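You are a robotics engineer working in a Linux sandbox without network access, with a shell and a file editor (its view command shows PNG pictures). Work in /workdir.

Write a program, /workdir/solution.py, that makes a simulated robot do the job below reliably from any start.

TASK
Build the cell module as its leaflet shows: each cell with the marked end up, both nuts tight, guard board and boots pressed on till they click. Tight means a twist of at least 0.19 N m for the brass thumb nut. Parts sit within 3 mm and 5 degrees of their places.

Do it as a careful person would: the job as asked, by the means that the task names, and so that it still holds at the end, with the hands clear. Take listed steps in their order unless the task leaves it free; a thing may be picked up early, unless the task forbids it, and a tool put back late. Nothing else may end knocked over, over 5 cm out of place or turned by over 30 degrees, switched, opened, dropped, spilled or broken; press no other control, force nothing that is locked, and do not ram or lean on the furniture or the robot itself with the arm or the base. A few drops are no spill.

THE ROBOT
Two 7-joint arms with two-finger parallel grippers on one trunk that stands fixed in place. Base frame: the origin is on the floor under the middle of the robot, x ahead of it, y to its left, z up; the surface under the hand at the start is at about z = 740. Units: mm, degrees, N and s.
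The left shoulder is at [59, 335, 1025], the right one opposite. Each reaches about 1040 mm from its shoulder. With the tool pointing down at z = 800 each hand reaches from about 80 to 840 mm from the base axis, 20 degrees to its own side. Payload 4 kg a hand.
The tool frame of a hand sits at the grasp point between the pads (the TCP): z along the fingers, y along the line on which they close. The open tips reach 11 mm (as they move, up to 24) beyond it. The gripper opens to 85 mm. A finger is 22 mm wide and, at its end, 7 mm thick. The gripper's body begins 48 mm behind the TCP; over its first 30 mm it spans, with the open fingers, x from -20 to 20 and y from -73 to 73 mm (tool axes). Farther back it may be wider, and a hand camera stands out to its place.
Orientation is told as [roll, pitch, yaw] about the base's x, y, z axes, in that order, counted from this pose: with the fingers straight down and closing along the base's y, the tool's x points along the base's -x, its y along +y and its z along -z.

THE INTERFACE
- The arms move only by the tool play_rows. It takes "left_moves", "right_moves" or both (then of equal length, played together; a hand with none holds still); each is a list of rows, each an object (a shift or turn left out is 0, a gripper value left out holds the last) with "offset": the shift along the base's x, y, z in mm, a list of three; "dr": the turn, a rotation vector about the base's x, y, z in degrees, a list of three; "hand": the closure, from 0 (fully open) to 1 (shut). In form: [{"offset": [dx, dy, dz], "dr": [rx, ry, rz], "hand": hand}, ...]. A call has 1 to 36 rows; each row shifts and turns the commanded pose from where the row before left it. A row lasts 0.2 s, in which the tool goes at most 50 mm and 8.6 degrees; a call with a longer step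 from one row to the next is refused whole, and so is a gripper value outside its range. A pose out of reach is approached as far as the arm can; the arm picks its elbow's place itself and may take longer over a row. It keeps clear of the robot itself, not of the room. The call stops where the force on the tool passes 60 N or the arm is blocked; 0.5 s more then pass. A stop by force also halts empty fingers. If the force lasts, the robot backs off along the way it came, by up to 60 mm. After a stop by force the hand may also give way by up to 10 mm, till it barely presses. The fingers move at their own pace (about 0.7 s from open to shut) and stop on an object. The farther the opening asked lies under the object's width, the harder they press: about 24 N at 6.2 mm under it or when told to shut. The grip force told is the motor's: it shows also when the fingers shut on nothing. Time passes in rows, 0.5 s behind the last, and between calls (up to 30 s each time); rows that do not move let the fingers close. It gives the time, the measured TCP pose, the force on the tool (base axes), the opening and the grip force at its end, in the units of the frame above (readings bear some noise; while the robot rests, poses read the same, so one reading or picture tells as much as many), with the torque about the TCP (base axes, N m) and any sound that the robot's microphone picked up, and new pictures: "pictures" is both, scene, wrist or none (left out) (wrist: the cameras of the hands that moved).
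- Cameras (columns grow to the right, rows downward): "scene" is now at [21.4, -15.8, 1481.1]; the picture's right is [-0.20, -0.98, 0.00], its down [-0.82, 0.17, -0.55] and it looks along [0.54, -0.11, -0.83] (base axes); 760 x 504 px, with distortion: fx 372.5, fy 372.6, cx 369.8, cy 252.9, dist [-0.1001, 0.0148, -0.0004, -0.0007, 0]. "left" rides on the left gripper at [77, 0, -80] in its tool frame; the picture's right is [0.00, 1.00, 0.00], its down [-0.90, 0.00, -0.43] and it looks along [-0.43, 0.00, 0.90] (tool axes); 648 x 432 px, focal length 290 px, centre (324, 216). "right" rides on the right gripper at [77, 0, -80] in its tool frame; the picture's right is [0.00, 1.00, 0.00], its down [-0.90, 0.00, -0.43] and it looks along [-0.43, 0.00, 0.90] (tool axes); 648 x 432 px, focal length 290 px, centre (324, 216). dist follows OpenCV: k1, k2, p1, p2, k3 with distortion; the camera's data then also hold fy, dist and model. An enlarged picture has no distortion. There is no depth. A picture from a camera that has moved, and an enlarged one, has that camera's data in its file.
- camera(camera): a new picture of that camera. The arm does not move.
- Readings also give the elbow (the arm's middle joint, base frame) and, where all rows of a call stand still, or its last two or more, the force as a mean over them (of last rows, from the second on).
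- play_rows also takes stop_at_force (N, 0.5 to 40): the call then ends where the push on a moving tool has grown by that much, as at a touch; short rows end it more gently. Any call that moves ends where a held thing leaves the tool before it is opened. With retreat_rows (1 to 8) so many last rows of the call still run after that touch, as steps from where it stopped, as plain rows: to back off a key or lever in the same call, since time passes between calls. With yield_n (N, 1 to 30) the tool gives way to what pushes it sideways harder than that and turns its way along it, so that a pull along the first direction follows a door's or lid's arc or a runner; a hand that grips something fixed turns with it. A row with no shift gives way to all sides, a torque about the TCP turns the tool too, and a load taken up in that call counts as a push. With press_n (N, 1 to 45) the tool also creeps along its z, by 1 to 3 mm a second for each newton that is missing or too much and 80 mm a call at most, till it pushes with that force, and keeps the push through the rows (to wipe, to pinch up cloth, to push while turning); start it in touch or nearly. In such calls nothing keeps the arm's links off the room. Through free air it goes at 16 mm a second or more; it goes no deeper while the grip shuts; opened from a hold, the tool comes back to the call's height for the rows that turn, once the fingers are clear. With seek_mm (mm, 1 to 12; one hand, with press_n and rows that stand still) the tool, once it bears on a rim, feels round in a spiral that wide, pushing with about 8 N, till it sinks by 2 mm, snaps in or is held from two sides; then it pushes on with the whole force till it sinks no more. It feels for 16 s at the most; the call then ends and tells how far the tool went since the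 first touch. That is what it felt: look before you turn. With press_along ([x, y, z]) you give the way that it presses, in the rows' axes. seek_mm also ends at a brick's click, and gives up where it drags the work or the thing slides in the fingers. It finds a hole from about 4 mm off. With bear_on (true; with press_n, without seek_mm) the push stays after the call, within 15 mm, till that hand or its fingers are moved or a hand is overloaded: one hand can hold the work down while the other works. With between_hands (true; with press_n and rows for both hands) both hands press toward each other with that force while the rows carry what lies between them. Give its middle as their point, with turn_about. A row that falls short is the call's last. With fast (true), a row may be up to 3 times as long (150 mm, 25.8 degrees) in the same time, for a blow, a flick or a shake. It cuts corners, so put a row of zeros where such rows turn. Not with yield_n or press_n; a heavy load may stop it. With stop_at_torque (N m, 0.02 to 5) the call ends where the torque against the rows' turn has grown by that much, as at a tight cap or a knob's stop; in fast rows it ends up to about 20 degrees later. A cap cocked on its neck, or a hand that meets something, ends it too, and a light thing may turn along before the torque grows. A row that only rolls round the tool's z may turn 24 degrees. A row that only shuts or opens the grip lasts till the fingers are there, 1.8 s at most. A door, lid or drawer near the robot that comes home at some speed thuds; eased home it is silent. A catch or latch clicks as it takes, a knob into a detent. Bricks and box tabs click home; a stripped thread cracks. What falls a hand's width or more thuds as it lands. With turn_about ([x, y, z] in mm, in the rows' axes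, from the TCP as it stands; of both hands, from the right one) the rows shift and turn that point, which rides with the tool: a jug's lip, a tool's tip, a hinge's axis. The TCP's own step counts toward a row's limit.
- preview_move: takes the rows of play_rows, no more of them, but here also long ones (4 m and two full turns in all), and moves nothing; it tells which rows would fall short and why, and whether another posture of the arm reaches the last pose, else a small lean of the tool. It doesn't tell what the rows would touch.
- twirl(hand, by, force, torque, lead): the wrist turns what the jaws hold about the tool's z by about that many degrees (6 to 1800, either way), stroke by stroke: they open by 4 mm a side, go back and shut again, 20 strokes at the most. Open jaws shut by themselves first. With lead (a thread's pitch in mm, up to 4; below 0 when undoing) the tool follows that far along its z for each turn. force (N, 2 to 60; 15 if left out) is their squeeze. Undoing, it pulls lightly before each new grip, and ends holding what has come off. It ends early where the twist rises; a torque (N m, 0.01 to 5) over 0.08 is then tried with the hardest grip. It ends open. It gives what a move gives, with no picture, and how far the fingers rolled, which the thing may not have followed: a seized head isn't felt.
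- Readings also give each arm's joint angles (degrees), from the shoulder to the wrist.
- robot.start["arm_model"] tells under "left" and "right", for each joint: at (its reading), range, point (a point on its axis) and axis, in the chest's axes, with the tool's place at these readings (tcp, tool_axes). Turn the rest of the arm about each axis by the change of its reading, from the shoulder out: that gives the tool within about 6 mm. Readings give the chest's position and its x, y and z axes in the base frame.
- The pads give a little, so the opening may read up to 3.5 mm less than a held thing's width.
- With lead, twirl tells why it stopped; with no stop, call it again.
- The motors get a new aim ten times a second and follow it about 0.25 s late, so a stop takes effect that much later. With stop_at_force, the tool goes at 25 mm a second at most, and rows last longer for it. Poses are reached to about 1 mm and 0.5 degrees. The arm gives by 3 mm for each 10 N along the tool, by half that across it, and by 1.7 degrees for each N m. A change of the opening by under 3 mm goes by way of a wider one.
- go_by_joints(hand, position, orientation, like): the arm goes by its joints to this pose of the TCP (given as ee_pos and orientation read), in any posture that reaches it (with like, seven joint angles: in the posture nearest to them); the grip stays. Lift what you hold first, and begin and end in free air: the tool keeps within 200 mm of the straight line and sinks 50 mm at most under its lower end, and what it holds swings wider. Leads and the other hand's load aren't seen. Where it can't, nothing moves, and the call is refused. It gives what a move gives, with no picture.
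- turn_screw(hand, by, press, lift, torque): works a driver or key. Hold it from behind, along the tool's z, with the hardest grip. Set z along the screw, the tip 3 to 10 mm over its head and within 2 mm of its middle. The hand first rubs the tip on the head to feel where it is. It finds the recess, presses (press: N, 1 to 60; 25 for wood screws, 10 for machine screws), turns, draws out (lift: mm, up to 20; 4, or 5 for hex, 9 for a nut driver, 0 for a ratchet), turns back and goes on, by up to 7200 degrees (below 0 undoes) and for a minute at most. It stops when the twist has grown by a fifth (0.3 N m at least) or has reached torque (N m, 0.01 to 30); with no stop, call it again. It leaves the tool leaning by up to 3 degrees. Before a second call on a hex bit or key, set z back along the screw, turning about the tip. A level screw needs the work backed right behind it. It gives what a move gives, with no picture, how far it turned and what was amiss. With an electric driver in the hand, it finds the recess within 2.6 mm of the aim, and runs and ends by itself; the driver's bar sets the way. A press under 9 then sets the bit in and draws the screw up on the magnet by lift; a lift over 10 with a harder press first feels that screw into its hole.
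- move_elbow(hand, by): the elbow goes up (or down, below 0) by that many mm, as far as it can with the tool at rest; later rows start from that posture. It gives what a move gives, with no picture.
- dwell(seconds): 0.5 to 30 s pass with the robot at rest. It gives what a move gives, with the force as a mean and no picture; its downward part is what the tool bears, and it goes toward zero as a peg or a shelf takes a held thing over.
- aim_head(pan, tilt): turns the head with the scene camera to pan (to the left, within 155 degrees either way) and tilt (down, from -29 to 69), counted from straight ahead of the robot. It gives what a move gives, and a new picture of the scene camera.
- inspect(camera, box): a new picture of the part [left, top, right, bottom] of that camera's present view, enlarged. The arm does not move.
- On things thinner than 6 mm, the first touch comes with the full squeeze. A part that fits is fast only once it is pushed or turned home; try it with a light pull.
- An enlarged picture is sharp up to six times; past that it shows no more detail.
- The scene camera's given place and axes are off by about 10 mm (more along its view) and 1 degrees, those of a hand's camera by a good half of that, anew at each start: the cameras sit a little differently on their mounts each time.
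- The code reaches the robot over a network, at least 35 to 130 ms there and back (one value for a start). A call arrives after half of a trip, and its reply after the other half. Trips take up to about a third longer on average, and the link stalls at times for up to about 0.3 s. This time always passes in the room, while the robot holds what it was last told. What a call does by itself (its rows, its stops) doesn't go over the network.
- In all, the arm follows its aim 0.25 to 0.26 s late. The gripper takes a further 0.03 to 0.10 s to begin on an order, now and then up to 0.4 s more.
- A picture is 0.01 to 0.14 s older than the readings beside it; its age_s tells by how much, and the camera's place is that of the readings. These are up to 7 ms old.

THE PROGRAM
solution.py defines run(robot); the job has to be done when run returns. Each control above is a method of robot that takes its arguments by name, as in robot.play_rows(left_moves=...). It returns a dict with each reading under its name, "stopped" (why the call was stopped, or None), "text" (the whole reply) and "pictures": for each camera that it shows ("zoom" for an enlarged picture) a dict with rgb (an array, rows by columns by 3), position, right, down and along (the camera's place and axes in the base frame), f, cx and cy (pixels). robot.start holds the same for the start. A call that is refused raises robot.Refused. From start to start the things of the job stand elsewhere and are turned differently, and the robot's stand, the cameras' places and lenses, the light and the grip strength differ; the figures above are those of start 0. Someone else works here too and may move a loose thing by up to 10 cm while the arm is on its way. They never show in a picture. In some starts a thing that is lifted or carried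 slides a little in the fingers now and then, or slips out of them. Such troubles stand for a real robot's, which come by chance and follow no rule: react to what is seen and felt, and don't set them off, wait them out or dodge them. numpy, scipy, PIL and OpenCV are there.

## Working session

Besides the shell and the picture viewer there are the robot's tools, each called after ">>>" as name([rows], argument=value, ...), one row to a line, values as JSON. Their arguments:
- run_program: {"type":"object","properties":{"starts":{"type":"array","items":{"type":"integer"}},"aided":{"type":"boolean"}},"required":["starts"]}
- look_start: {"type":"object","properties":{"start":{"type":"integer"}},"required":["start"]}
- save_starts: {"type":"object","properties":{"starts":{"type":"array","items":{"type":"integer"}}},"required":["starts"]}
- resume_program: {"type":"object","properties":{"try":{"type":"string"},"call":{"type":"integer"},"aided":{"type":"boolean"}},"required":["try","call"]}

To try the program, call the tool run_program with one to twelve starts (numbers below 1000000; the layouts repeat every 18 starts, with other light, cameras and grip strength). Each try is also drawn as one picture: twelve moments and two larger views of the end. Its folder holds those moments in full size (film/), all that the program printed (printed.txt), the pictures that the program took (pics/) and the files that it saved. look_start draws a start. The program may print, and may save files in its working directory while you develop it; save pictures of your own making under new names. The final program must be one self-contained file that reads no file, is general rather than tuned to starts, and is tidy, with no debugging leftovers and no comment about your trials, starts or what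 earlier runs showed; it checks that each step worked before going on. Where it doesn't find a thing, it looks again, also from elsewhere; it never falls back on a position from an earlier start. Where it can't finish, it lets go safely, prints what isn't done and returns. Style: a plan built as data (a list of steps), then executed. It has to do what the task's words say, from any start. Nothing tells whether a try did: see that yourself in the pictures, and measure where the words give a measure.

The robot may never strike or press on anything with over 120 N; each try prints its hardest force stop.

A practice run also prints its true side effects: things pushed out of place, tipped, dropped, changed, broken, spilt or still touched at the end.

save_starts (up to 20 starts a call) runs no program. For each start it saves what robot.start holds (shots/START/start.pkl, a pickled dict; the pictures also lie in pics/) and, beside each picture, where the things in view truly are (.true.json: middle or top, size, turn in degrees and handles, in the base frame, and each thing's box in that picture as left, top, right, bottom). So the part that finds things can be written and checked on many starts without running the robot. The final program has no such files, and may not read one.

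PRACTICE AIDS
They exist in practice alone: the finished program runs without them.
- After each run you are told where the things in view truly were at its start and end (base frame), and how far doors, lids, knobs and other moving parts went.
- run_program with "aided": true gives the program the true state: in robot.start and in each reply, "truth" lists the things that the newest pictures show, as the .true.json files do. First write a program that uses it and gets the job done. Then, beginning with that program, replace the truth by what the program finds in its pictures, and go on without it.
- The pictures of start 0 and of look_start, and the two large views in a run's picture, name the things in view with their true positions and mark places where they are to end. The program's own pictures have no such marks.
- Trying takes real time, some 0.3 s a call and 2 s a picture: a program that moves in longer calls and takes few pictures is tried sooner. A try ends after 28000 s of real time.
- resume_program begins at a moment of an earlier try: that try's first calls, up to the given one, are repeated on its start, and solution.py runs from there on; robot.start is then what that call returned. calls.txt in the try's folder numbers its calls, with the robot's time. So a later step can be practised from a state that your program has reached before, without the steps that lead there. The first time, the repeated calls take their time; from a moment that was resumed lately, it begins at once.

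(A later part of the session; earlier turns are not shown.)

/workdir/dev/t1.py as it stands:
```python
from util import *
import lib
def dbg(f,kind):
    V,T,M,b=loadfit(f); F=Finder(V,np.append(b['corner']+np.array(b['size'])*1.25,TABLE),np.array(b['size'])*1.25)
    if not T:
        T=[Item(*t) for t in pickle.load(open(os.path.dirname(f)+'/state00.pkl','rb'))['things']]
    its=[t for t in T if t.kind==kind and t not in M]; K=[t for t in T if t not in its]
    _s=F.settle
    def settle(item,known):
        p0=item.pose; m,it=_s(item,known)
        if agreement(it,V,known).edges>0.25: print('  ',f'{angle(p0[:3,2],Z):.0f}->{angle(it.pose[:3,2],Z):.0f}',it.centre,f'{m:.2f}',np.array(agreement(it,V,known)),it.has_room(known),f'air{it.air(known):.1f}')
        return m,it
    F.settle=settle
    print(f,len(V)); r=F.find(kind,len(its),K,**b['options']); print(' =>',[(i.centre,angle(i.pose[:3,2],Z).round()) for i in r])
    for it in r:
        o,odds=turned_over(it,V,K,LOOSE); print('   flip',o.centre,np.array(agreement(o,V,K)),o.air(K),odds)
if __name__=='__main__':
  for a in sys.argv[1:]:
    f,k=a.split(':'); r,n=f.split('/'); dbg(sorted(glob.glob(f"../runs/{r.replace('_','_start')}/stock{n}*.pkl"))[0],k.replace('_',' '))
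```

```bash
cd /workdir; cat src/e_bench.py; cat fl2.py; cat t1.py
```

```text
# ---------------------------------------------------------------- the bench

SURVEY = [(30, 170, -50, 25), (70, 60, 0, 25), (-230, 140, 20, 20), (-150, 30, 110, 25),
          (-180, 210, 200, 25), (80, 170, 160, 8), (40, 220, 80, 30)]
SCENE_TILES = [(x, y, x + 205, y + 136) for x in (175, 360) for y in (135, 255)]
SEARCH = [(x, y, 0) for y in (0, 260, -260) for x in (-300, -80, 140)] + [(-300, 500, 0), (-300, -500, 0), (0, 450, 0)]
SPARE = np.mgrid[-330:-50:20, -340:341:20, 0:1].reshape(3, -1).T
LANDMARKS = ('mat', 'base', 'cover', 'holder', 'cell', 'plate', 'nut')
LEDGES = (3, 14, 25, 36, 60, 85, 102)
TALLEST_LOOSE = TABLE + 78


class Bench:
    """What is known to be on the table, and how the arms get about over it."""

    def __init__(self, rig):
        self.rig, self.middle = rig, None
        self.things, self.module, self.module_lost = [], [], False

    @property
    def base(self):
        return self.module[0]

    @property
    def up(self):
        return self.base.pose[:3, 2]

    @property
    def complete(self):
        return not self.module_lost and not any(map(self.missing, KIT))

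    def loose(self, *kinds):
        return [thing for thing in self.things if thing.kind in kinds and thing not in self.module]

    def strays(self, kind):
        """Loose parts that lie on the module."""
        plate, back = self.base.model.solids.halves[0], inverse(self.base.pose)
        return [item for item in self.loose(kind) if (np.abs(apply(back, item.centre)) < plate)[:2].all()]

    def missing(self, kind):
        return KIT[kind].count - sum(thing.kind == kind for thing in self.things)

    def build_in(self, item, seat):
        item.pose = self.base.pose @ seat
        self.module.append(item)

    def relief(self, but=None):
        return Relief(solids_of(self.things, but))

    def free_places(self, item, orientations, relief):
        """For each orientation, the handiest pose in which a part would rest on level ground with room all round."""
        handy = np.array([470, np.clip(item.centre[1], -220, 220), TABLE])
        spots = self.middle + SPARE
        spots = spots[np.argsort(length(spots - handy) + 3 * relief.under(spots, 70))]
        for axes in orientations:
            places = pose(spots, axes) @ pose(-item.model.middle)
            points = apply(places, item.model.hull)
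            floors = relief.under(points).min(axis=1)
            for index in np.flatnonzero(relief.under(points, 20).max(axis=1) < np.minimum(floors + 1.5, TABLE + 9))[:1]:
                yield shifted(places[index], (floors[index] - points[index, :, 2].min()) * Z)

    def travel(self, arm, goal, opening=None):
        """Takes an arm up, over everything and down to a pose, with the other arm out of the way."""
        for other in self.rig.arms:
            if other is not arm and goal is not arm.rest and not other.load and gap(other.pose, other.rest)[0] > 30:
                self.travel(other, other.rest)
        if arm.is_wound_up:
            arm.unwind()
        course = self.overhead(arm, goal)
        if arm.strain(course).max() > 1.5:
            halfway = pose((arm.pose + goal)[:3, 3] / 2, DOWN)
            arm.follow(self.overhead(arm, halfway @ pose(axes=rot(arm.posture(halfway)[2] * Z))))
            course = self.overhead(arm, goal)
        arm.follow(course, opening)
        if gap(arm.pose, goal)[0] > 4:
            arm.move(goal, 30)

    def overhead(self, arm, goal):
        """The tool's poses straight up and then over everything to above a goal."""
        course = arm.course(goal)
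        points = apply(course, arm.outline)
        lack = np.maximum(self.relief(arm.load).under(points, 30), TALLEST_LOOSE) + 12 - points[..., 2]
        course[:, 2, 3] = np.maximum(course[:, 2, 3], (course[:, 2, 3] + lack.max(axis=1)).max())
        course = arm.within_reach(course)
        return np.vstack([line(arm.pose, (course[0] - arm.pose)[:3, 3], 35), course])

    def park(self):
        for arm in self.rig.arms:
            if gap(arm.pose, arm.rest)[0] > 30:
                self.travel(arm, arm.rest)

    def tour(self, arm, sights, distance):
        """Views of targets, each from about the wanted heading and slant."""
        views, relief = [], self.relief()
        for target, heading, slant in sights:
            tools = arm.viewpoints(target, heading * arm.side, slant, distance)[:200]
            points = apply(tools, np.vstack([gripper(85).hull[::4], WRIST.hull]))
            clear = (points[..., 2] > np.maximum(relief.under(points, 15), TALLEST_LOOSE) + 12).all(axis=1)
            for tool in tools[clear][:1]:
                self.travel(arm, tool, 85)
                views.append(arm.view())
        return views

    def spot_mat(self):
        """Roughly where the kit's mat lies."""
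        for pan in (0, 25, -25):
            views = self.rig.overview(pan, 52, [(130, 90, 630, 422)])
            balance_colours(views)
            finder = Finder(views, 620 * X, np.array([400, 700]))
            blue = cv2.morphologyEx(finder.layer(2)[MODELS['mat'].key], cv2.MORPH_CLOSE, np.ones((3, 3)))
            for outline in cv2.findContours(blue, cv2.RETR_EXTERNAL, cv2.CHAIN_APPROX_SIMPLE)[0]:
                middle, sides, _ = cv2.minAreaRect(np.float32(outline * finder.GRID + finder.corner))
                if np.abs(sorted(sides) / MODELS['mat'].solids.halves[0, :2] - 2).max() < 0.4:
                    return np.append(middle, TABLE)
        raise Trouble('the kit is not in sight')

    def survey(self):
        """A finder for the whole work place, with pictures from the head and from both hands."""
        self.park()
        sight = self.middle - 70 * X - self.rig.head
        views = self.rig.overview(np.degrees(np.arctan2(sight[1], sight[0])), 90 - angle(sight, -Z), SCENE_TILES)
        for arm in self.rig.arms:
            views += self.tour(arm, [(self.middle + (x, y * arm.side, 15), heading, slant) for x, y, heading, slant in SURVEY], 350)
        return Finder(views, self.middle - 35 * X, np.array([355, 420]))

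    def first_survey(self):
        """Calibrates the cameras and finds everything."""
        self.park()
        self.middle, self.things = self.spot_mat(), []
        finder, landmarks = self.survey(), []
        views = list(finder.views)
        balance_colours(views)
        calibrate_mounts(views, self.middle)
        for kind in LANDMARKS:
            landmarks += finder.find(kind, KIT[kind].count, landmarks, ['upright'])
        for _ in range(2):
            refine([[item] for item in landmarks], views, landmarks, cameras=self.rig.cameras)
        finder.layers.clear()
        self.take_stock(finder)
        if self.module:
            for arm in self.rig.arms[::-1]:
                views += self.tour(arm, [(self.base.pose[:3, 3] + 20 * Z, heading, 35) for heading in (0, -90, 180, 90)], 240)
            for _ in range(2):
                refine([self.module] + [[item] for item in self.loose(*HOLDS)], views, self.things, cameras=self.rig.cameras)
        for item in self.loose(*HOLDS):
            if item in self.things and item.model.round and stance_of(item.pose) != 'upright':
                self.look_round(item.centre, item)
        self.review()
        if not self.module:
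            raise Trouble('the base is not in sight')

    def take_stock(self, finder, suspect=None, **options):
        """Refits what the finder's views show, forgets what is no longer there and finds what is missing."""
        views = finder.views
        if self.module and finder.shows(self.base):
            self.fit_module(views, WIDE, LOOSE)
        for item in self.loose(*HOLDS):
            if item is suspect or finder.shows(item) and is_missed(item, views, self.things):
                refine([[item]], views, self.things, FAR)
                if not is_there(item, views, self.things):
                    self.things.remove(item)
        if self.module_lost:
            for base in finder.find('base', 1, self.loose(*MODELS), doubt=0.7):
                for item in self.module[::-1]:
                    item.pose = base.pose @ inverse(self.base.pose) @ item.pose
                self.fit_module(views, FAR, LOOSE)
        for kind in filter(self.missing, KIT):
            found = finder.find(kind, self.missing(kind), self.things, **options)
            if found and kind == 'mat':
                flat = pose((*found[0].pose[:2, 3], TABLE), swing(found[0].pose[:3, 2], Z) @ found[0].pose[:3, :3])
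                found += [Item(name, flat @ place) for name, place in SURROUNDINGS.items()]
                refine([[item] for item in found[1:]], views, found, WIDE, SLIDING)
            self.things += found
        self.module = self.module or self.loose('base')

    def fit_module(self, views, reaches, slack, *added):
        """Refits the module with what is being added to it, and notes whether its edges are where they should be."""
        refine([[*self.module, *added]], views, self.things, reaches, slack)
        edges, _, samples = np.array([agreement(item, views, self.things) for item in self.module]).T
        self.module_lost = edges @ samples < 0.28 * samples.sum() - 20

    def track_module(self, arm, *added):
        """Refits the module to a picture from a hand that is over it, and returns the views."""
        views = [arm.view(self.base)]
        self.fit_module(views, NEAR, SLIDING, *added)
        if self.module_lost:
            raise Trouble('the module is no longer where it was')
        return views

    def look_round(self, place, suspect=None):
        """Takes stock of a place from close by, on the table and on what stands there."""
        target, views = np.append(place[:2], TABLE + 25), []
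        for arm in self.rig.arms:
            if arm.side * target[1] > -120:
                views += self.tour(arm, [(target, heading, 30) for heading in (0, -72, -144, 144, 72)], 300)
        self.take_stock(Finder(views, target, 160), suspect, heights=LEDGES, doubt=0.25)

    def review(self, suspect=None):
        """Looks at a doubtful part, farther and farther round for as long as something is missing, and at each find."""
        places = [thing.centre for thing in (suspect, *self.module[:1]) if thing] + [None, *(self.middle + SEARCH)]
        while places and (suspect or not self.complete):
            place, known = places.pop(0), list(self.things)
            if place is None:
                self.take_stock(self.survey())
            else:
                self.look_round(place, suspect)
            suspect = None
            for item in self.loose(*HOLDS):
                if item not in known and item in self.things and (place is None or length((item.centre - place)[:2]) > 90):
                    self.look_round(item.centre, item)
cat: fl2.py: No such file or directory
cat: t1.py: No such file or directory
```

```bash
cd /workdir; ls dev; cat dev/fl2.py; echo ------; cat dev/t1.py; echo -----; cat dev/harness.py; echo ----; cat mk.sh; cat dev/x_retest.py dev/x_drop.py; cat dev/util.py
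```

```text
KEEP
b1.py
b2.py
b3.py
b4.py
b5.py
ba0.py
cache
cal1.py
det.py
det1.py
det2.py
dims.pkl
dims.py
dz.py
ed.py
env.py
env2.py
env3.py
env4.py
fl2.py
flip.py
grip.py
h0.py
harness.py
lib.py
odd.py
old
ov.py
plan.py
pv.py
pv2.py
rf.py
sv.py
t.py
t1.py
t2.py
util.py
x_b.py
x_drop.py
x_flip.py
x_joints.py
x_plate.py
x_retest.py
x_run.py
x_survey.py
x_tip.py
from util import *
from multiprocessing import Pool
def job(f):
    out=[]
    try: V,T,G,b=loadfit(f)
    except Exception: return out
    if 'stock' in f:
        if not T or b['suspect'] is None: return out
        half=np.array(b['size'])*1.25; F=Finder(V,b['corner']+half,half); c=b['corner']+half
        its=[t for t in T if t not in G and t.kind in HOLDS and F.shows(t)]
        its=sorted(its,key=lambda t:length(t.centre[:2]-c)+60*(t.kind=='cell'))[:3]
    else:
        its=[g for g in G[:1] if g.kind in HOLDS]
    for it in its:
        if it.kind in EITHER_WAY_UP: continue
        O=[t for t in T if t is not it]
        if not is_seen(it,V,O): continue
        tr=[Item(it.kind,it.pose),Item(it.kind,it.pose@it.model.flip)]
        refine([[t] for t in tr],V,O,NEAR,(2,2,2,3,3,3))
        out.append((f,T.index(it),it.kind,len(V),angle(it.pose[:3,2],Z),[(*agreement(t,V,O),t.air(O)) for t in tr]))
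    return out
if __name__=='__main__':
    fs=[]
    for d in sorted(glob.glob('../runs/02[3567]_*')):
        L=open(d+'/out.txt').read()
        fs+=[f'{d}/fit{int(n):03d}.pkl' for n,k in re.findall(r'fit(\d+) (?:grip|measure_load) (\w+)',L) if k!='cell' or int(n)%2]
        fs+=sorted(glob.glob(d+'/stock*.pkl'))
    print(len(fs),flush=True); R=[]
    for r in Pool(2,maxtasksperchild=30).imap(job,fs): R+=r
    pickle.dump(R,open('/tmp/fl2.pkl','wb')); print(len(R))
------
from util import *
import lib
def dbg(f,kind):
    V,T,M,b=loadfit(f); F=Finder(V,np.append(b['corner']+np.array(b['size'])*1.25,TABLE),np.array(b['size'])*1.25)
    if not T:
        T=[Item(*t) for t in pickle.load(open(os.path.dirname(f)+'/state00.pkl','rb'))['things']]
    its=[t for t in T if t.kind==kind and t not in M]; K=[t for t in T if t not in its]
    _s=F.settle
    def settle(item,known):
        p0=item.pose; m,it=_s(item,known)
        if agreement(it,V,known).edges>0.25: print('  ',f'{angle(p0[:3,2],Z):.0f}->{angle(it.pose[:3,2],Z):.0f}',it.centre,f'{m:.2f}',np.array(agreement(it,V,known)),it.has_room(known),f'air{it.air(known):.1f}')
        return m,it
    F.settle=settle
    print(f,len(V)); r=F.find(kind,len(its),K,**b['options']); print(' =>',[(i.centre,angle(i.pose[:3,2],Z).round()) for i in r])
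    for it in r:
        o,odds=turned_over(it,V,K,LOOSE); print('   flip',o.centre,np.array(agreement(o,V,K)),o.air(K),odds)
if __name__=='__main__':
  for a in sys.argv[1:]:
    f,k=a.split(':'); r,n=f.split('/'); dbg(sorted(glob.glob(f"../runs/{r.replace('_','_start')}/stock{n}*.pkl"))[0],k.replace('_',' '))
-----

# ======== development harness ========
import pickle, sys, os, time, traceback, glob
np.set_printoptions(suppress=True, precision=2, linewidth=220)
LOG = dict(n=0, pic=0, t0=time.time(), out=None, B=None)
def log(*a):
    import re; print(re.sub(r'(?<=\S) +', ' ', ' '.join(map(str, a))).replace('[ ', '[').replace(' ]', ']').replace("'", ''), file=LOG['out'], flush=True)
def yawtilt(p): return np.array([*np.degrees(np.arcsin(p[:2, 2].clip(-1, 1))), np.degrees(np.arctan2(p[1, 0], p[0, 0]))])
def draw(view, items, others=None, gamma=.75):
    im = (255 * (view.rgb[:, :, ::-1] / 255.) ** gamma).astype(np.uint8).copy()
    for it in items:
        l, f = it.model.outline(apply(inverse(it.pose), view.eye)); P = apply(it.pose, l)[f]
        P = P[~Solids.union([it.solids, view.blockers, solids_of(others or [], it)]).hides(P + unit(view.eye - P) * np.minimum(it.model.limbs[f], 3)[:, None], view.eye)]
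        for u in view.project(P)[0]:
            if abs(u).max() < 5000: cv2.circle(im, (int(u[0] * 16), int(u[1] * 16)), 14, (255, 0, 255), -1, cv2.LINE_AA, 4)
    return im
_call = Rig.call
def call(self, control, **kw):
    LOG['n'] += 1
    r = _call(self, control, **kw)
    if control in ('play_rows', 'twirl', 'dwell', 'go_by_joints', 'move_elbow'):
        h = kw.get('hand') or ('left' if 'left_moves' in kw else 'right'); a = self.arms[h == 'right']
        rows = kw.get(h + '_moves', []); B = LOG['B']; rel = ''
        if B and B.bench.module and a.load:
            p = inverse(B.bench.base.pose) @ a.pose @ a.in_hand; rel = f"L{p[:3, 3].round(1)}{yawtilt(p).round(1)}"
        snd = {k: v for k, v in r.items() if k not in KNOWN and not k.startswith(('left', 'right', 'stopped'))}
        log(f"  #{LOG['n']} t{r['time']:.0f} {h[0]} {control if not rows else len(rows)}", np.sum([x['offset'] for x in rows], 0).round(1) if rows else '', {k: v for k, v in kw.items() if 'moves' not in k and k not in ('hand', 'press_along')} or '',
            'F', np.round(r.get(h + '_mean force', a.read('ft_force')), 1), f"w{a.opening:.1f}", rel, a.read('joint angles').round(0) if len(rows) > 9 or control == 'go_by_joints' else '', ('STOP ' + str(r['stopped'])[:110]) if r['stopped'] else '', snd or '')
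    return r
_play = Arm.play
def play(self, poses, opening=None, **options):
    r = _play(self, poses, opening, **options)
    if not options and gap(self.pose, poses[-1])[0] > 15: log('SHORT', self.pose[:3, 3], poses[-1][:3, 3], np.array(self.posture(poses[0])), np.array(self.posture(poses[-1])), [l for l in r['text'].split('\n') if 'reach' in l])
    return r
Arm.play = play
KNOWN = {'time', 'stopped', 'text', 'pictures', 'truth', 'chest position', 'chest axes', 'head pan, tilt'}
Rig.call = call
_refine = refine
def refine(groups, views, things, *a, **k):
    caller = sys._getframe(1).f_code.co_name
    before = [g[0].pose for g in groups]
    _refine(groups, views, things, *a, **k)
    if caller != 'settle' and len(groups) == 1 and views:
        it = groups[0][0]; LOG['pic'] += 1
        d = it.pose[:3, :3] @ before[0][:3, :3].T
        log(f"  fit{LOG['pic']} {caller} {it.kind} at {it.centre.round(1)} moved {it.centre - apply(before[0], it.model.middle)} {rotvec(d)} agree {np.array(agreement(it, views, things))}")
        cv2.imwrite(f"fit{LOG['pic']:03d}.jpg", draw(views[0], groups[0], things), [1, 85])
        if os.path.exists('/workdir/dev/KEEP') and len(views) == 1:
            pickle.dump(dict(views=[dict(rgb=v.rgb, given=v.frame, f=v.f, centre=v.centre, balance=v.camera.balance, blockers=(v.blockers.frames, v.blockers.halves, v.blockers.rounds)) for v in views],
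                         things=[(t.kind, t.pose) for t in things], group=[things.index(t) for t in groups[0] if t in things], before=before[0]), open(f"fit{LOG['pic']:03d}.pkl", 'wb'))
def save_state(B, index):
    b = B.bench
    pickle.dump(dict(index=index, things=[(t.kind, t.pose) for t in b.things], module=[b.things.index(t) for t in b.module], middle=b.middle, model=B.rig.readings['arm_model'],
                     cams=[(c.correction, c.balance) for c in B.rig.cameras], n=LOG['n'], time=B.rig.readings['time'], at=[a.pose for a in B.rig.arms]), open(f'state{index:02d}.pkl', 'wb'))
    log(f"STATE {index} call {LOG['n']} real {time.time() - LOG['t0']:.0f}s cpu {time.process_time():.0f}s")
def dump_views(views):
    return [dict(rgb=v.rgb, given=v.frame, f=v.f, centre=v.centre, balance=v.camera.balance, blockers=(v.blockers.frames, v.blockers.halves, v.blockers.rounds)) for v in views]
_print = print
def print(*a, **k):
    if k or 'Stopped' in a[0] or 'built' in a[0]: _print(*[x if k else x[:90] for x in a], **k)
    if not k: log('PRINT', *a)
    if not k and 'rng' in LOG and re.search('in sight|no way', a[0]) and 'Stopped' not in a[0]:
        if a[0] in LOG['said'] or 'in sight' in a[0]: raise GiveUp(a[0])
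        LOG['said'].append(a[0])
_take_stock = Bench.take_stock
def take_stock(self, finder, suspect=None, **k):
    before = list(self.things)
    pickle.dump(dict(views=dump_views(finder.views), things=[(t.kind, t.pose) for t in before], group=[before.index(t) for t in self.module], before=dict(corner=finder.corner, size=finder.size, suspect=before.index(suspect) if suspect in before else None, options=k)), open(f"stock{LOG['n']:04d}.pkl", 'wb'))
    _take_stock(self, finder, suspect, **k)
    f = lambda ts: [f'{t.kind}{t.centre.round(0)}{angle(t.pose[:3, 2], Z):.0f}' for t in ts]
    log('STOCK', LOG['n'], len(finder.views), 'gone', f(t for t in before if t not in self.things), 'new', f(t for t in self.things if t not in before) if before else '', 'missing', list(filter(self.missing, KIT)), 'LOST' * int(self.module_lost))
Bench.take_stock = take_stock
_fit_module = Bench.fit_module
def fit_module(self, views, *a):
    _fit_module(self, views, *a)
    e, _, n = np.array([agreement(item, views, self.things) for item in self.module]).T
    log(f'  module edges {e @ n / max(n.sum(), 1):.2f} of {n.sum():.0f}')
Bench.fit_module = fit_module
_grip = Builder.grip
def grip(self, m):
    t = m.item.pose @ m.pick; g = t if m.goal is None else m.goal @ m.place
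    log(f"MOVE {m.item.kind}{m.item.centre.round(0)}{angle(m.item.pose[:3, 2], Z):.0f} {m.cost:.0f}{m.arm.name[0]} w{m.grip.width} d{m.grip.depth} {angle(t[:3,2],-Z):.0f}/{angle(g[:3,2],-Z):.0f} to {'HAND' if m.goal is None else m.goal[:3, 3].round(0)}")
    _grip(self, m)
Builder.grip = grip
_carry_out = Builder.carry_out
def carry_out(self, step):
    index = [s is step for s in PLAN].index(True); LOG['step'] = index
    if not self.bench.module: self.bench.first_survey()
    if index < len(self.bench.module) - 1: return
    if index > LOG.get('last', 99): raise Trouble('enough')
    save_state(self, index); log('STEP', index, step.name)
    LOG['said'] = []
    try: _carry_out(self, step)
    except (Trouble, GiveUp) as t:
        if 'rng' not in LOG: raise Trouble(t)
        log('PRINT FAILED', step.name, t); _print('FAILED', step.name); self.clear_hands(); b = self.bench
        V = b.tour(self.rig.arms[int(b.base.centre[1] < 0)], [(b.base.pose[:3, 3] + 60 * X, 0, 10)], 480)
        for v in V: cv2.imwrite(f'failed{index}.jpg', v.rgb[:, :, ::-1])
        for t in self.rig.readings.get('truth') or []:
            if step.kind in t['name']: log('TRUE', t['name'], t['centre'], t['tilt'])
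        if b.strays(step.kind) or step.kind in ('holder', 'cover'): raise Trouble('failed')
        KIT[step.kind] = KIT[step.kind]._replace(count=KIT[step.kind].count - b.missing(step.kind))
class GiveUp(Exception): pass
Builder.carry_out = carry_out
_init = Builder.__init__
def init(self, robot):
    LOG['B'] = self; LOG['resume'] = None
    if robot.start['time'] >= 1:
        here = np.array([robot.start['left_ee_pos'], robot.start['right_ee_pos']])
        S = [(pickle.load(open(f, 'rb')), f) for f in glob.glob('/workdir/runs/*/state*.pkl')]
        s, f = min(S, key=lambda sf: np.abs(np.array(sf[0]['at'])[:, :3, 3] - here).sum() + abs(sf[0]['time'] - robot.start['time']))
        log('resumed from', f, s['time'], robot.start['time']); robot.start.setdefault('arm_model', s['model']); LOG['resume'] = s
    _init(self, robot)
Builder.__init__ = init
_first_survey = Bench.first_survey
def first_survey(b):
    s = LOG['resume']
    if s:
        b.things = [Item(*t) for t in s['things']]; b.module = [b.things[i] for i in s['module']]; b.middle = s['middle']; LOG['n'] = s['n']
        for c, (corr, bal) in zip(b.rig.cameras, s['cams']): c.correction, c.balance = corr, bal
    else:
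        _first_survey(b)
        for t in b.things: log(t.kind, t.centre, yawtilt(t.pose))
Bench.first_survey = first_survey
_follow = Arm.follow
def follow(self, poses, opening=None):
    rng, done = LOG.get('rng'), LOG.setdefault('dropped', set())
    if rng and self.load and len(poses) > 6 and sys._getframe(1).f_code.co_name == 'travel' and LOG['step'] not in done:
        done.add(LOG['step'])
        if rng.random() < LOG['chance'].get(self.load.kind, LOG['chance']['*']):
            k = int(rng.integers(1, len(poses) - 1)); poses = [*poses, poses[-1], poses[-1]][:k + 4]
            rows = [{'offset': (b - a)[:3, 3].tolist(), 'dr': rotvec(b[:3, :3] @ a[:3, :3].T).tolist()} for a, b in zip(poses, poses[1:])]
            rows[k - 1]['hand'] = 1 - min(self.width + 6, 85) / 85
            if len(rows) > 36: self.rig.call('play_rows', **{self.name + '_moves': rows[:-36]})
            self.rig.call('play_rows', **{self.name + '_moves': rows[-36:]}); self.follow_load()
            lost, self.load = self.load, None
            raise Trouble(f'INJECTED drop {lost.kind} {apply(inverse(LOG["B"].bench.base.pose), lost.centre).round()}')
    _follow(self, poses, opening)
Arm.follow = follow
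_run = run
def run(robot):
    LOG['out'] = open('out.txt', 'w'); cv2.setNumThreads(1)
    if 'chance' in LOG and robot.start['time'] < 1: LOG['rng'] = np.random.default_rng(int(1000 * robot.start['left_ee_pos'][0] + 10 * robot.start['right_ee_pos'][2]))
    if 'rng' in LOG and LOG['rng'].random() < 0.5: LOG['chance']['cell'] = 0
    try:
        _run(robot); after(LOG['B'])
    except Exception:
        log('CRASH', traceback.format_exc())
    log(f"END real {time.time() - LOG['t0']:.0f}s cpu {time.process_time():.0f}s")
def after(B):
    b = B.bench; arm = B.rig.arms[int(b.base.centre[1] < 0)]
    views = b.tour(arm, [(b.base.pose[:3, 3] + 60 * Z, h, 40) for h in (0, -90, 180, 90)], 280)
    for t in B.rig.readings.get('truth') or []: log('TRUE', t['name'], apply(inverse(b.base.pose), t['centre']).round(1), t['tilt'])
    for t in b.module[-5:]: _refine([[t]], views, b.things, FAR, (3, 3, 3, .1, .1, .1))
    log('FINAL', *[f'{t.kind}{(inverse(b.base.pose) @ t.pose)[:3, 3].round(1)}' for t in b.module[-5:]])
    cv2.imwrite('final.jpg', np.hstack([v.rgb[:, :, ::-1] for v in views]))
    for nut in [t for t in b.module if t.kind == 'nut'] * LOG.get('retest', 0):
        B.planner.tried.clear(); arm = B.grip_in_place(nut, PLAN[15]); arm.load = None
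        arm.set_fingers(0); t0 = arm.read('ft_torque')[2]; p0 = arm.pose; T = []
        for _ in range(10):
            arm.play([arm.pose, arm.pose @ pose(axes=rot(1.5 * Z))] + [arm.pose @ pose(axes=rot(1.5 * Z))] * 2)
            T.append((round(gap(p0, arm.pose)[1], 1), round(float(arm.read('ft_torque')[2] - t0), 2)))
            if T[-1][1] > 0.22: break
        log('PRINT RETEST', np.array(T).tolist()); arm.set_fingers(35); arm.move(shifted(arm.pose, 50 * Z), 15)
    b.park()
----
#!/bin/sh
# mk.sh [x_file]: development build of solution.py
cd /workdir && ./build.sh && cat dev/lib.py dev/harness.py dev/${1:-x_run}.py > solution.py && python -c "import ast;ast.parse(open('solution.py').read())"
LOG['retest'] = 1
LOG['chance'] = {'*': 0.55, 'cell': 0.4}
import os
os.environ['OMP_NUM_THREADS']=os.environ['OPENBLAS_NUM_THREADS']='1'
import pickle,glob,sys,time,json
sys.path[:0]=['/workdir','/workdir/dev']
from lib import *
import lib
from mont import mont
cv2.setNumThreads(1)
np.set_printoptions(suppress=True,linewidth=200,precision=2)
def draw(view,items,others=None,k=2,crop=None,gamma=.75):
    """overlay of model edges; crop=(point, mm, px)"""
    im=(255*(view.rgb[:,:,::-1]/255.)**gamma).astype(np.uint8)
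    if crop is None: A=np.array([[k,0,(k-1)/2],[0,k,(k-1)/2]],float); sz=tuple(int(v*k) for v in view.size)
    else:
        u,z=view.project(np.array(crop[0],float)); k=crop[2]/(crop[1]*view.f/z); A=np.array([[k,0,crop[2]/2-k*u[0]],[0,k,crop[2]/2-k*u[1]]]); sz=(crop[2],crop[2])
    im=cv2.warpAffine(im,A,sz,flags=cv2.INTER_CUBIC)
    for it in items:
        l,f=it.model.outline(apply(inverse(it.pose),view.eye)); P=apply(it.pose,l)[f]
        P=P[~Solids.union([it.solids,view.blockers,solids_of(others or [],it)]).hides(P+unit(view.eye-P)*np.minimum(it.model.limbs[f],3)[:,None],view.eye)]
        for u in view.project(P)[0]@A[:,:2].T+A[:,2]:
            if abs(u).max()<5000: cv2.circle(im,(int(u[0]*16),int(u[1]*16)),12,(255,0,255),-1,cv2.LINE_AA,4)
    return im
KIND={'module base':'base','temperature sensor':'sensor','teal cell':'cell','spacer sleeve':'sleeve','upper cell holder':'holder','copper bus plate':'plate','clamp cover':'cover'}
def survey_log(s): return pickle.load(open(glob.glob(f'/workdir/runs/00[56]_start{s}/log.pkl')[0],'rb'))
def truth(s):
    T={}
    for c in ('scene','left','right'):
        for t in json.load(open(f'/workdir/shots/{s}/pics/000_{c}.true.json'))['things']: T[(t['name'],tuple(t['centre']))]=t
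    return list(T.values())
def mkview(cam,l):
    v=View.__new__(View); v.camera=cam; v.rgb=l['rgb']; v.given=l['given']; v.f=l['f']; v.centre=l['centre']; v.size=np.array(v.rgb.shape[1::-1]); v.blockers=Solids(*l['blockers']) if 'blockers' in l else Solids([],[],[]); return v
NEW=[18,21,22,24,25,29,30,31,32,35]
def load(s,fine=True):
    cams={n:Camera() for n in ('left','right','scene')}; cams['first']=cams['scene']
    if s>=18:
        L=pickle.load(open(f'/workdir/runs/012_start{s}/log.pkl','rb'))
        V=[mkview(cams[l['name']],l) for l in L['views']][1:]
    else:
        V=[View(cams[l['h']],l['pic'],None if l['h']=='scene' else pose(*l['pose'])@CAMERA_MOUNT) for l in survey_log(s) if 'dist' not in l['pic']]
    T=truth(s%18); mid=np.mean([t['centre'] for t in T if 'plate' in t['name']],axis=0)+[-11,-46,0]
    f=f'/workdir/dev/cache/cal{s}.pkl'
    if not os.path.exists(f):
        calibrate_mounts(V,mid); pickle.dump({n:c.correction for n,c in cams.items()},open(f,'wb'))
    if fine and os.path.exists(f[:-4]+'b.pkl'): f=f[:-4]+'b.pkl'
    for n,c in pickle.load(open(f,'rb')).items(): cams[n].correction=c
    del cams['first']
    if hasattr(lib,'balance_colours'): lib.balance_colours(V)
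    return V,cams,mid,T
def loadfit(f):
    L=pickle.load(open(f,'rb')); V=[]
    for l in L['views']:
        c=Camera(); c.balance=l['balance']; V.append(mkview(c,l))
    T=[Item(*t) for t in L['things']]
    return V,T,[T[i] for i in L['group']],L['before']
```

```bash
cd /workdir; cat src/g_job.py; cat src/b_models.py
```

```text
# ---------------------------------------------------------------- the job

ATTEMPTS, SEATED, TIGHT, PITCH = 8, 2.2, 0.27, 1.0
SLIDES = [pose((x, 0, z + 15), rot(lean * Y)) @ pose(-15 * Z) for x in (-6, 0, 6) for z in (0, 6, 12) for lean in (-12, 0, 12)]


class Builder:
    """Carries out the steps of the plan."""

    def __init__(self, robot):
        self.rig = Rig(robot)
        self.bench = Bench(self.rig)
        self.planner = Planner(self.bench)
        self.subject, self.fumbles = None, 0

    def carry_out(self, step):
        """Works at a step till it is done, looking afresh after each setback."""
        self.rig.sounds.clear()
        self.planner.tried.clear()
        self.fumbles = 0
        for attempt in range(ATTEMPTS):
            try:
                if not self.bench.module:
                    self.bench.first_survey()
                elif attempt:
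                    self.clear_hands()
                    self.bench.review(self.subject)
                return self.bench.build_in(self.fit(step), step.seat)
            except Trouble as trouble:
                print(f'{step.name}: {trouble}')
        raise Trouble(f'{ATTEMPTS} attempts at the {step.name} have failed')

    def clear_hands(self):
        for arm in self.rig.arms:
            if arm.load:
                self.set_down(arm, self.planner.resting_place(arm))
        self.bench.park()

    def fit(self, step):
        """Gets a part into its seat, going on with one that is there already, and returns it."""
        item = next((item for item in self.bench.loose(step.kind) if self.is_started(item, step)), None)
        if item and self.height(item, step) < SEATED and (step.finish is Builder.release or self.rig.latched):
            return item
        arm = self.grip_in_place(item, step) if item else self.fetch(step)
        if not (item and self.push_in(arm, step)):
            self.insert(arm, step)
        item = arm.load
        step.finish(self, arm, step)
        item.pose = self.seat(step)
        if not self.watch(arm, item) or self.height(item, step) > SEATED:
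            raise Trouble(f'the {item.kind} is not seen in its seat')
        return item

    def seat(self, step, height=0):
        return self.bench.base.pose @ shifted(step.seat, height * Z)

    def offset(self, item, step):
        return item.centre - apply(self.seat(step), item.model.middle)

    def height(self, item, step):
        """How far a part is above its seat."""
        return self.offset(item, step) @ self.bench.up

    def is_started(self, item, step):
        """Whether a part is in its seat or on the way into it."""
        height = self.height(item, step)
        gaps = [gap(item.pose @ turn, self.seat(step, height)) for turn in symmetries(item.kind)]
        return -5 < height < step.entry - 1 and any(distance < 4 and turn < 12 for distance, turn in gaps)

    def fetch(self, step):
        """Picks up a part so that it can go into its seat, if need be by way of free places; returns the arm."""
        for _ in range(4):
            items, goal = self.bench.strays(step.kind) or self.bench.loose(step.kind), self.seat(step, step.short)
            if not items:
                raise Trouble(f'no {step.kind} is in sight')
            self.subject = items[0]
            move = self.planner.route(items, goal, step.finish is Builder.tighten)
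            if move.arm is None or self.fumbles >= 2:
                self.drag(move.item or items[0])
                raise Trouble(f'the {step.kind} could not be gripped where it lay')
            self.grip(move)
            move.arm.move(shifted(move.arm.pose, 25 * Z), 10)
            if move.goal is goal:
                return move.arm
            if move.goal is None:
                self.turn_over(move.arm)
            else:
                self.set_down(move.arm, move.goal)
        raise Trouble(f'the {step.kind} does not come to lie as needed')

    def drag(self, item):
        """Draws a part out of a tight spot with the shut fingers."""
        self.subject, self.fumbles = item, 0
        arm, tool, stroke = self.planner.drag(item)
        self.bench.travel(arm, shifted(tool, 35 * Z), 0)
        arm.approach(shifted(tool, 12 * Z), 2)
        for seconds in (2.4, 1, 1, 1):
            arm.press(-Z, 5, seconds)
            if arm.play(line(arm.pose, stroke / 4, 3), stop_at_force=10)['stopped']:
                break
        arm.move(shifted(arm.pose, 50 * Z), 15)

    def turn_over(self, giver):
        """Hands the held part to the other hand, which sets it down the right way up."""
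        item = giver.load
        self.measure_load(giver)
        move = self.planner.meeting(giver, item, giver.in_hand, giver.width)
        if move.arm is None:
            raise Trouble(f'the {item.kind} sits askew in the fingers')
        self.bench.travel(giver, giver.holding_at(move.goal))
        tool = item.pose @ move.pick
        self.bench.travel(move.arm, tool @ pose(-80 * Z), move.grip.width + PICK_PLAY)
        move.arm.approach(tool @ pose(-28 * Z), 1.5)
        move.arm.approach(tool, 1.1)
        move.arm.take(item, move.grip.width)
        giver.let_go(-giver.pose[:3, 2])
        self.clear_hands()
        self.bench.review(item)

    def grip(self, move):
        """Looks once more from close by and grips the part."""
        bench, arm, item = self.bench, move.arm, move.item
        self.subject, up = item, way_out(item.pose @ move.pick)
        self.planner.tried.append(item.pose @ move.pick)
        bench.travel(arm, shifted(item.pose @ move.pick, HOVER * up), move.grip.width + PICK_PLAY)
        views = [arm.view(item)]
        spin = 0.01 if item.model.round and stance_of(item.pose) == 'upright' else 5
        refine([[item]], views, bench.things, FAR, (*SLIDING[:5], spin))
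        if is_missed(item, views, bench.things):
            raise Trouble(f'the {item.kind} is no longer where it was')
        tool = item.pose @ move.pick
        self.fumbles += 1
        arm.approach(shifted(tool, 28 * up), 3)
        arm.approach(tool, 1.1)
        if move.grip.depth < FIRM_DEPTH and bench.relief(item).headroom(apply(tool, arm.outline)) < 3:
            arm.press(-up, 8, 1.8)
        item.pose = tool @ inverse(move.place)
        arm.take(item, move.grip.width)
        self.fumbles = 0

    def grip_in_place(self, item, step):
        move = self.planner.in_place(item, self.rig.arms, step.finish is Builder.tighten)
        self.grip(move)
        return move.arm

    def measure_load(self, arm):
        """Finds how the held part sits in the fingers, also if it has slid; returns whether it is seen there."""
        item, tool = arm.load, arm.pose
        views, others = [arm.view(item)], [thing for thing in self.bench.things if thing is not item]
        trials = [Item(item.kind, tool @ slide @ arm.in_hand) for slide in SLIDES]
        refine([[item]], views, others, FAR, (1, 1, 1, 0.5, 1, 0.5), tool[:3, :3])
        refine([[trial] for trial in trials], views, others, FAR, (4, 0.5, 4, 0.5, 8, 0.5), tool[:3, :3])
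        item.pose = max([item, *trials], key=lambda trial: agreement(trial, views, others).edges + 0.07 * (trial is item)).pose
        arm.in_hand = inverse(tool) @ item.pose
        return not is_missed(item, views, others)

    def set_down(self, arm, place):
        item = arm.load
        self.bench.travel(arm, arm.holding_at(shifted(place, 35 * Z)))
        self.measure_load(arm)
        arm.approach(arm.holding_at(shifted(place, 16 * Z)), 3)
        arm.press(-Z, 5, 2.4)
        arm.let_go(way_out(arm.pose))
        item.pose = place

    def insert(self, arm, step):
        """Lines the held part up with its seat, by a picture of both, and pushes it in."""
        bench, item = self.bench, arm.load
        self.planner.tried.append(arm.holding_at(self.seat(step, step.short)))
        bench.travel(arm, arm.holding_at(self.seat(step, max(step.entry + 16, 45))))
        for _ in range(2):
            if not self.measure_load(arm):
                raise Trouble(f'the {item.kind} sits askew in the fingers')
            bench.track_module(arm)
            for height in (9, 4):
                arm.move(arm.holding_at(self.seat(step, step.entry + height)), 15)
            if self.push_in(arm, step):
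                return
        raise Trouble(f'the {item.kind} does not go in')

    def push_in(self, arm, step):
        """Creeps down till the held part is in, feeling round where it sticks; else draws it out again."""
        item, up, stalls = arm.load, self.bench.up, 0
        while length(np.cross(self.offset(item, step), up)) < 6:
            height = self.height(item, step)
            if height < step.short + 2 or self.rig.latched:
                arm.press(-up, 6, 0.8)
                return True
            if stalls == 3:
                break
            options = {'seek_mm': 3} if stalls == 2 else {}
            arm.press(-up, 12 if stalls else 8, min(height - step.short, 30) / 16 * (height < step.entry), **options)
            sunk = height - self.height(item, step)
            stalls = 0 if sunk > 5 else stalls + (sunk < 1)
        arm.move(shifted(arm.pose, (step.entry + 16 - self.height(item, step)) * up), 8)
        return False

    def watch(self, arm, item):
        """Measures in a picture how high a part sits in the module; returns whether it is seen there."""
        bench = self.bench
        views = bench.track_module(arm, item)
        refine([[item]], views, bench.things, FAR, (0.1, 0.1, 3, 0.1, 0.1, 0.1), bench.base.pose[:3, :3])
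        return is_seen(item, views, bench.things)

    def release(self, arm, step):
        arm.let_go(self.bench.up)

    def tighten(self, arm, step):
        """Runs a nut down, setting the hand back on its axis now and then, till it takes the twist on its seat."""
        item, arm.load = arm.load, None
        for _ in range(10):
            stopped = self.rig.call('twirl', hand=arm.name, by=540, torque=TIGHT, lead=PITCH)['stopped']
            if arm.opening < arm.width - 6 or not self.watch(arm, item):
                raise Trouble('the nut is not on its post')
            if 'torque asked' in (stopped or '') and self.height(item, step) < SEATED:
                return arm.move(shifted(arm.pose, 60 * self.bench.up), 15)
            item.pose = self.seat(step, np.clip(self.height(item, step), 0, step.entry))
            tools = item.pose @ symmetries(item.kind) @ grips(item.kind)[0].tool
            arm.move(min(tools, key=lambda tool: gap(tool, arm.pose)[1]))
        raise Trouble('the nut does not get tight')

    def click(self, arm, step):
        """Presses a part home, first in the grip and then with the finger tips, till it has clicked and stays so."""
        item, up = arm.load, self.bench.up
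        if not self.rig.latched:
            arm.press(-up, 12, 1.2)
            arm.press(-up, 5, 0.8)
        arm.let_go(up)
        if not self.rig.latched:
            self.poke(arm, item, step)

    def poke(self, arm, item, step):
        """Presses harder and harder with the shut fingers on a part that stands in its seat."""
        item.pose, up = self.seat(step, step.entry / 4), self.bench.up
        if not self.watch(arm, item):
            raise Trouble(f'the {item.kind} is not seen in its seat')
        self.planner.tried.clear()
        move = self.planner.in_place(item, [arm])
        self.bench.travel(arm, shifted(item.pose @ move.pick, 32 * up), 0)
        for force, seconds in ((5, 2), (15, 1.6), (25, 1.6), (35, 1.6)):
            if not self.rig.latched:
                arm.press(-up, force, seconds)
        arm.move(shifted(arm.pose, 50 * up), 15)
        if not self.rig.latched:
            raise Trouble(f'the {item.kind} has not clicked')


# seat: the part's pose in the base's frame. entry: how far above the seat it first meets the module.
# short: how far above the seat the fingers or the thread stop it. finish: what is done from there.
Step = namedtuple('Step', 'name kind seat entry short finish', defaults=[0, Builder.release])
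PLAN = [
    Step('temperature sensor', 'sensor', pose((0, 0, 12)), 22),
    *(Step('cell with + up', 'cell', pose((x, y, 12)), 22) for x in (-42, 14) for y in ROWS),
    *(Step('cell with - up', 'cell', pose((x, y, 12)) @ MODELS['cell'].flip, 22) for x in (-14, 42) for y in ROWS),
    *(Step('spacer sleeve', 'sleeve', pose((x, 0, 12)), 98) for x in POSTS),
    Step('upper holder', 'holder', pose((0, 0, 62)), 48),
    *(Step('bus plate', 'plate', pose((x, 0, 82)), 9, 5.5) for x in (-28, 28)),
    Step('clamp cover', 'cover', pose((0, 0, 74)), 36),
    *(Step('thumb nut', 'nut', pose((x, 0, 100)), 10, 3.6, Builder.tighten) for x in POSTS),
    Step('guard board', 'board', pose((0, 0, 104)), 8, 0, Builder.click),
    *(Step(f'{colour} boot', f'{colour} boot', pose((*at, 15.7)), 15, 0, Builder.click) for colour, at in TERMINALS.items()),
]


def run(robot):
    builder, remaining = Builder(robot), list(PLAN)
    try:
        while remaining:
            builder.carry_out(remaining[0])
            remaining.pop(0)
        print('The module is built.')
    except Trouble as trouble:
        print(f"Stopped: {trouble}. Not done: {', '.join(step.name for step in remaining)}.")
    try:
        builder.clear_hands()
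    except Trouble as trouble:
        print(f'The hands are not parked: {trouble}.')
# ---------------------------------------------------------------- the kit

COLOURS = [None, 'teal', 'red', 'yellow', 'brass', 'copper', 'green', 'blue', 'black', 'dark', 'white', 'grey', 'metal']
COLUMNS, ROWS, POSTS = (-42, -14, 14, 42), (-21, 21), (-72, 72)
SOCKETS = list(itertools.product(COLUMNS, ROWS))
TERMINALS = {'red': (101, -26), 'black': (-101, -26)}


def boot(colour):
    return Model(colour, 1.5, [rod(18, 0, 18.1, colour, dome=0.8, slopes=(38, 90)),
                               rod(10.6, 5, 21, colour, dome=0.8, slopes=(0, 38)), rod(7.5, 0, 0)])


MODELS = {
    'mat': Model('blue', 8, [box(330, 580, 0, 6, 'blue'), box(263, 101, 6, 18, 'grey', -6.5, 216),
                             box(30, 60, 6, 14, None, 11, -92), *(box(6, 34, 6, 16, None, x, y) for x in (-5, 27) for y in (4, 89)),
                             *(rod(5, 6, 22, None, -122, y) for y in (-241, -175))]),
    'bin': Model('grey', 8, [box(322, 465, 0, 85, 'grey')]),
    'shirts': Model('blue', 12, [box(330, 274, 0, 34, 'blue')]),
    'leaflet': Model('yellow', 6, [box(320, 420, 0, 10, None, 114, 120), box(62, 147, 10, 10, 'metal'),
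                                   box(38, 110, 10, 10, 'yellow'), box(24, 36, 10, 10), rod(14, 10, 10, 'red', -17.5, -64.5)]),
    'base': Model('red', 4, [box(230, 100, 0, 11, 'metal'), box(112.2, 71.8, 11, 33.5, 'black'), rod(10, 33.5, 33.5),
                             *(rod(23.4, 33.5, 33.5, None, x, y) for x, y in SOCKETS),
                             *(rod(5.6, 11, 110.5, None, x, dome=2.7) for x in POSTS),
                             *(rod(20.6, 11, 15.2, colour, *at) for colour, at in TERMINALS.items()),
                             *(rod(6, 15.2, 30.7, None, *at, dome=2.9) for at in TERMINALS.values())]),
    'cover': Model('yellow', 4, [box(172, 54, 20, 26, 'yellow'), box(30, 8, 26, 35, 'black'),
                                 *(box(104, 14, 9, 20, None, 0, y) for y in (-20, 20)),
                                 *(rod(17, 0, 20, None, x) for x in POSTS), *(rod(7.4, 26, 26, None, x) for x in POSTS)]),
    'holder': Model('black', 4, [box(113, 72, 0, 12, 'black'), box(168, 26, 0, 12, 'black'),
                                 *(rod(6, 12, 29, 'black', x, dome=2.9) for x in COLUMNS),
                                 *(rod(22, 12, 12, None, x, y) for x, y in SOCKETS),
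                                 *(rod(7, 12, 12, None, x) for x in POSTS)]),
    'cell': Model('teal', 2.5, [rod(21, 0, 70, 'teal'), rod(17.6, 70, 70, 'red'), rod(8.4, 70, 70), rod(17.6, 0, 0, 'metal')]),
    'plate': Model('copper', 3, [box(48, 56, 0, 2, 'copper'), *(rod(7.5, 2, 2, None, x) for x in (-14, 14))]),
    'board': Model('green', 2.5, [box(22, 1, 0, 6), box(30, 8, 6, 8.4), box(56, 34, 8.4, 10, 'green'),
                                  box(44, 30.5, 10, 18, 'metal'), box(36, 20, 18, 18, 'grey')]),
    'sensor': Model('yellow', 1.5, [rod(7, 0, 28, 'metal'), rod(12, 28, 46, 'yellow')]),
    'nut': Model('brass', 2, [rod(15, 0, 4), rod(25, 4, 14, 'brass'), rod(6.2, 14, 14), rod(7, 0, 0)]),
    'red boot': boot('red'),
    'black boot': boot('dark'),
    'sleeve': Model('white', 2, [rod(16, 0, 50, 'white'), rod(7.6, 50, 50), rod(7.6, 0, 0)]),
}

SURROUNDINGS = {'bin': pose((0, -563.5, 0)), 'shirts': pose((-49, 470, 0))}
IN_TRAY, EITHER_WAY_UP = ('cell', 'sensor'), ('sleeve', 'plate')

TUMBLED = [rot(heading * Z) @ rot(tilt * Y) for tilt in range(0, 181, 15)
           for heading in spread(180, 15 / max(np.sin(np.radians(tilt)), 0.01))]


def level(step, turn=180):
    """Orientations of a part that lies flat."""
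    return [rot(yaw * Z) for yaw in range(0, turn, step)]


def tipped(step, *tilts):
    """Orientations of a part that is tilted about its own axes."""
    return [yaw @ rot(tilt) for yaw in level(step, 360) for tilt in tilts]


Stock = namedtuple('Stock', 'count orientations heights sure', defaults=[0.46])
KIT = {
    'mat': Stock(1, level(2, 360), [0], 0.3),
    'leaflet': Stock(1, [rot(yaw * Z) @ rot(-61 * Y) for yaw in range(-30, 31, 2)], [-2]),
    'base': Stock(1, level(4, 360), [3]),
    'cover': Stock(1, level(5) + tipped(10, 30 * X, 60 * X, 90 * X, 159 * X, 20 * Y, 40 * Y), [4]),
    'holder': Stock(1, level(5) + tipped(10, 30 * X, 60 * X, 90 * X, 155 * X, 20 * Y, 40 * Y), [4]),
    'cell': Stock(8, TUMBLED, [4]),
    'plate': Stock(2, level(10) + tipped(20, 25 * X, 25 * Y, 65 * X, 65 * Y), [3, 16]),
    'board': Stock(1, level(10) + tipped(12, 28 * X, 60 * X, 95 * X, 140 * X, 180 * X, 45 * Y, 90 * Y, 140 * Y), [6]),
    'sensor': Stock(1, TUMBLED, [3]),
    'nut': Stock(2, TUMBLED, [3]),
    'red boot': Stock(1, TUMBLED, [3]),
    'black boot': Stock(1, TUMBLED, [3]),
    'sleeve': Stock(2, TUMBLED, [3]),
}
```

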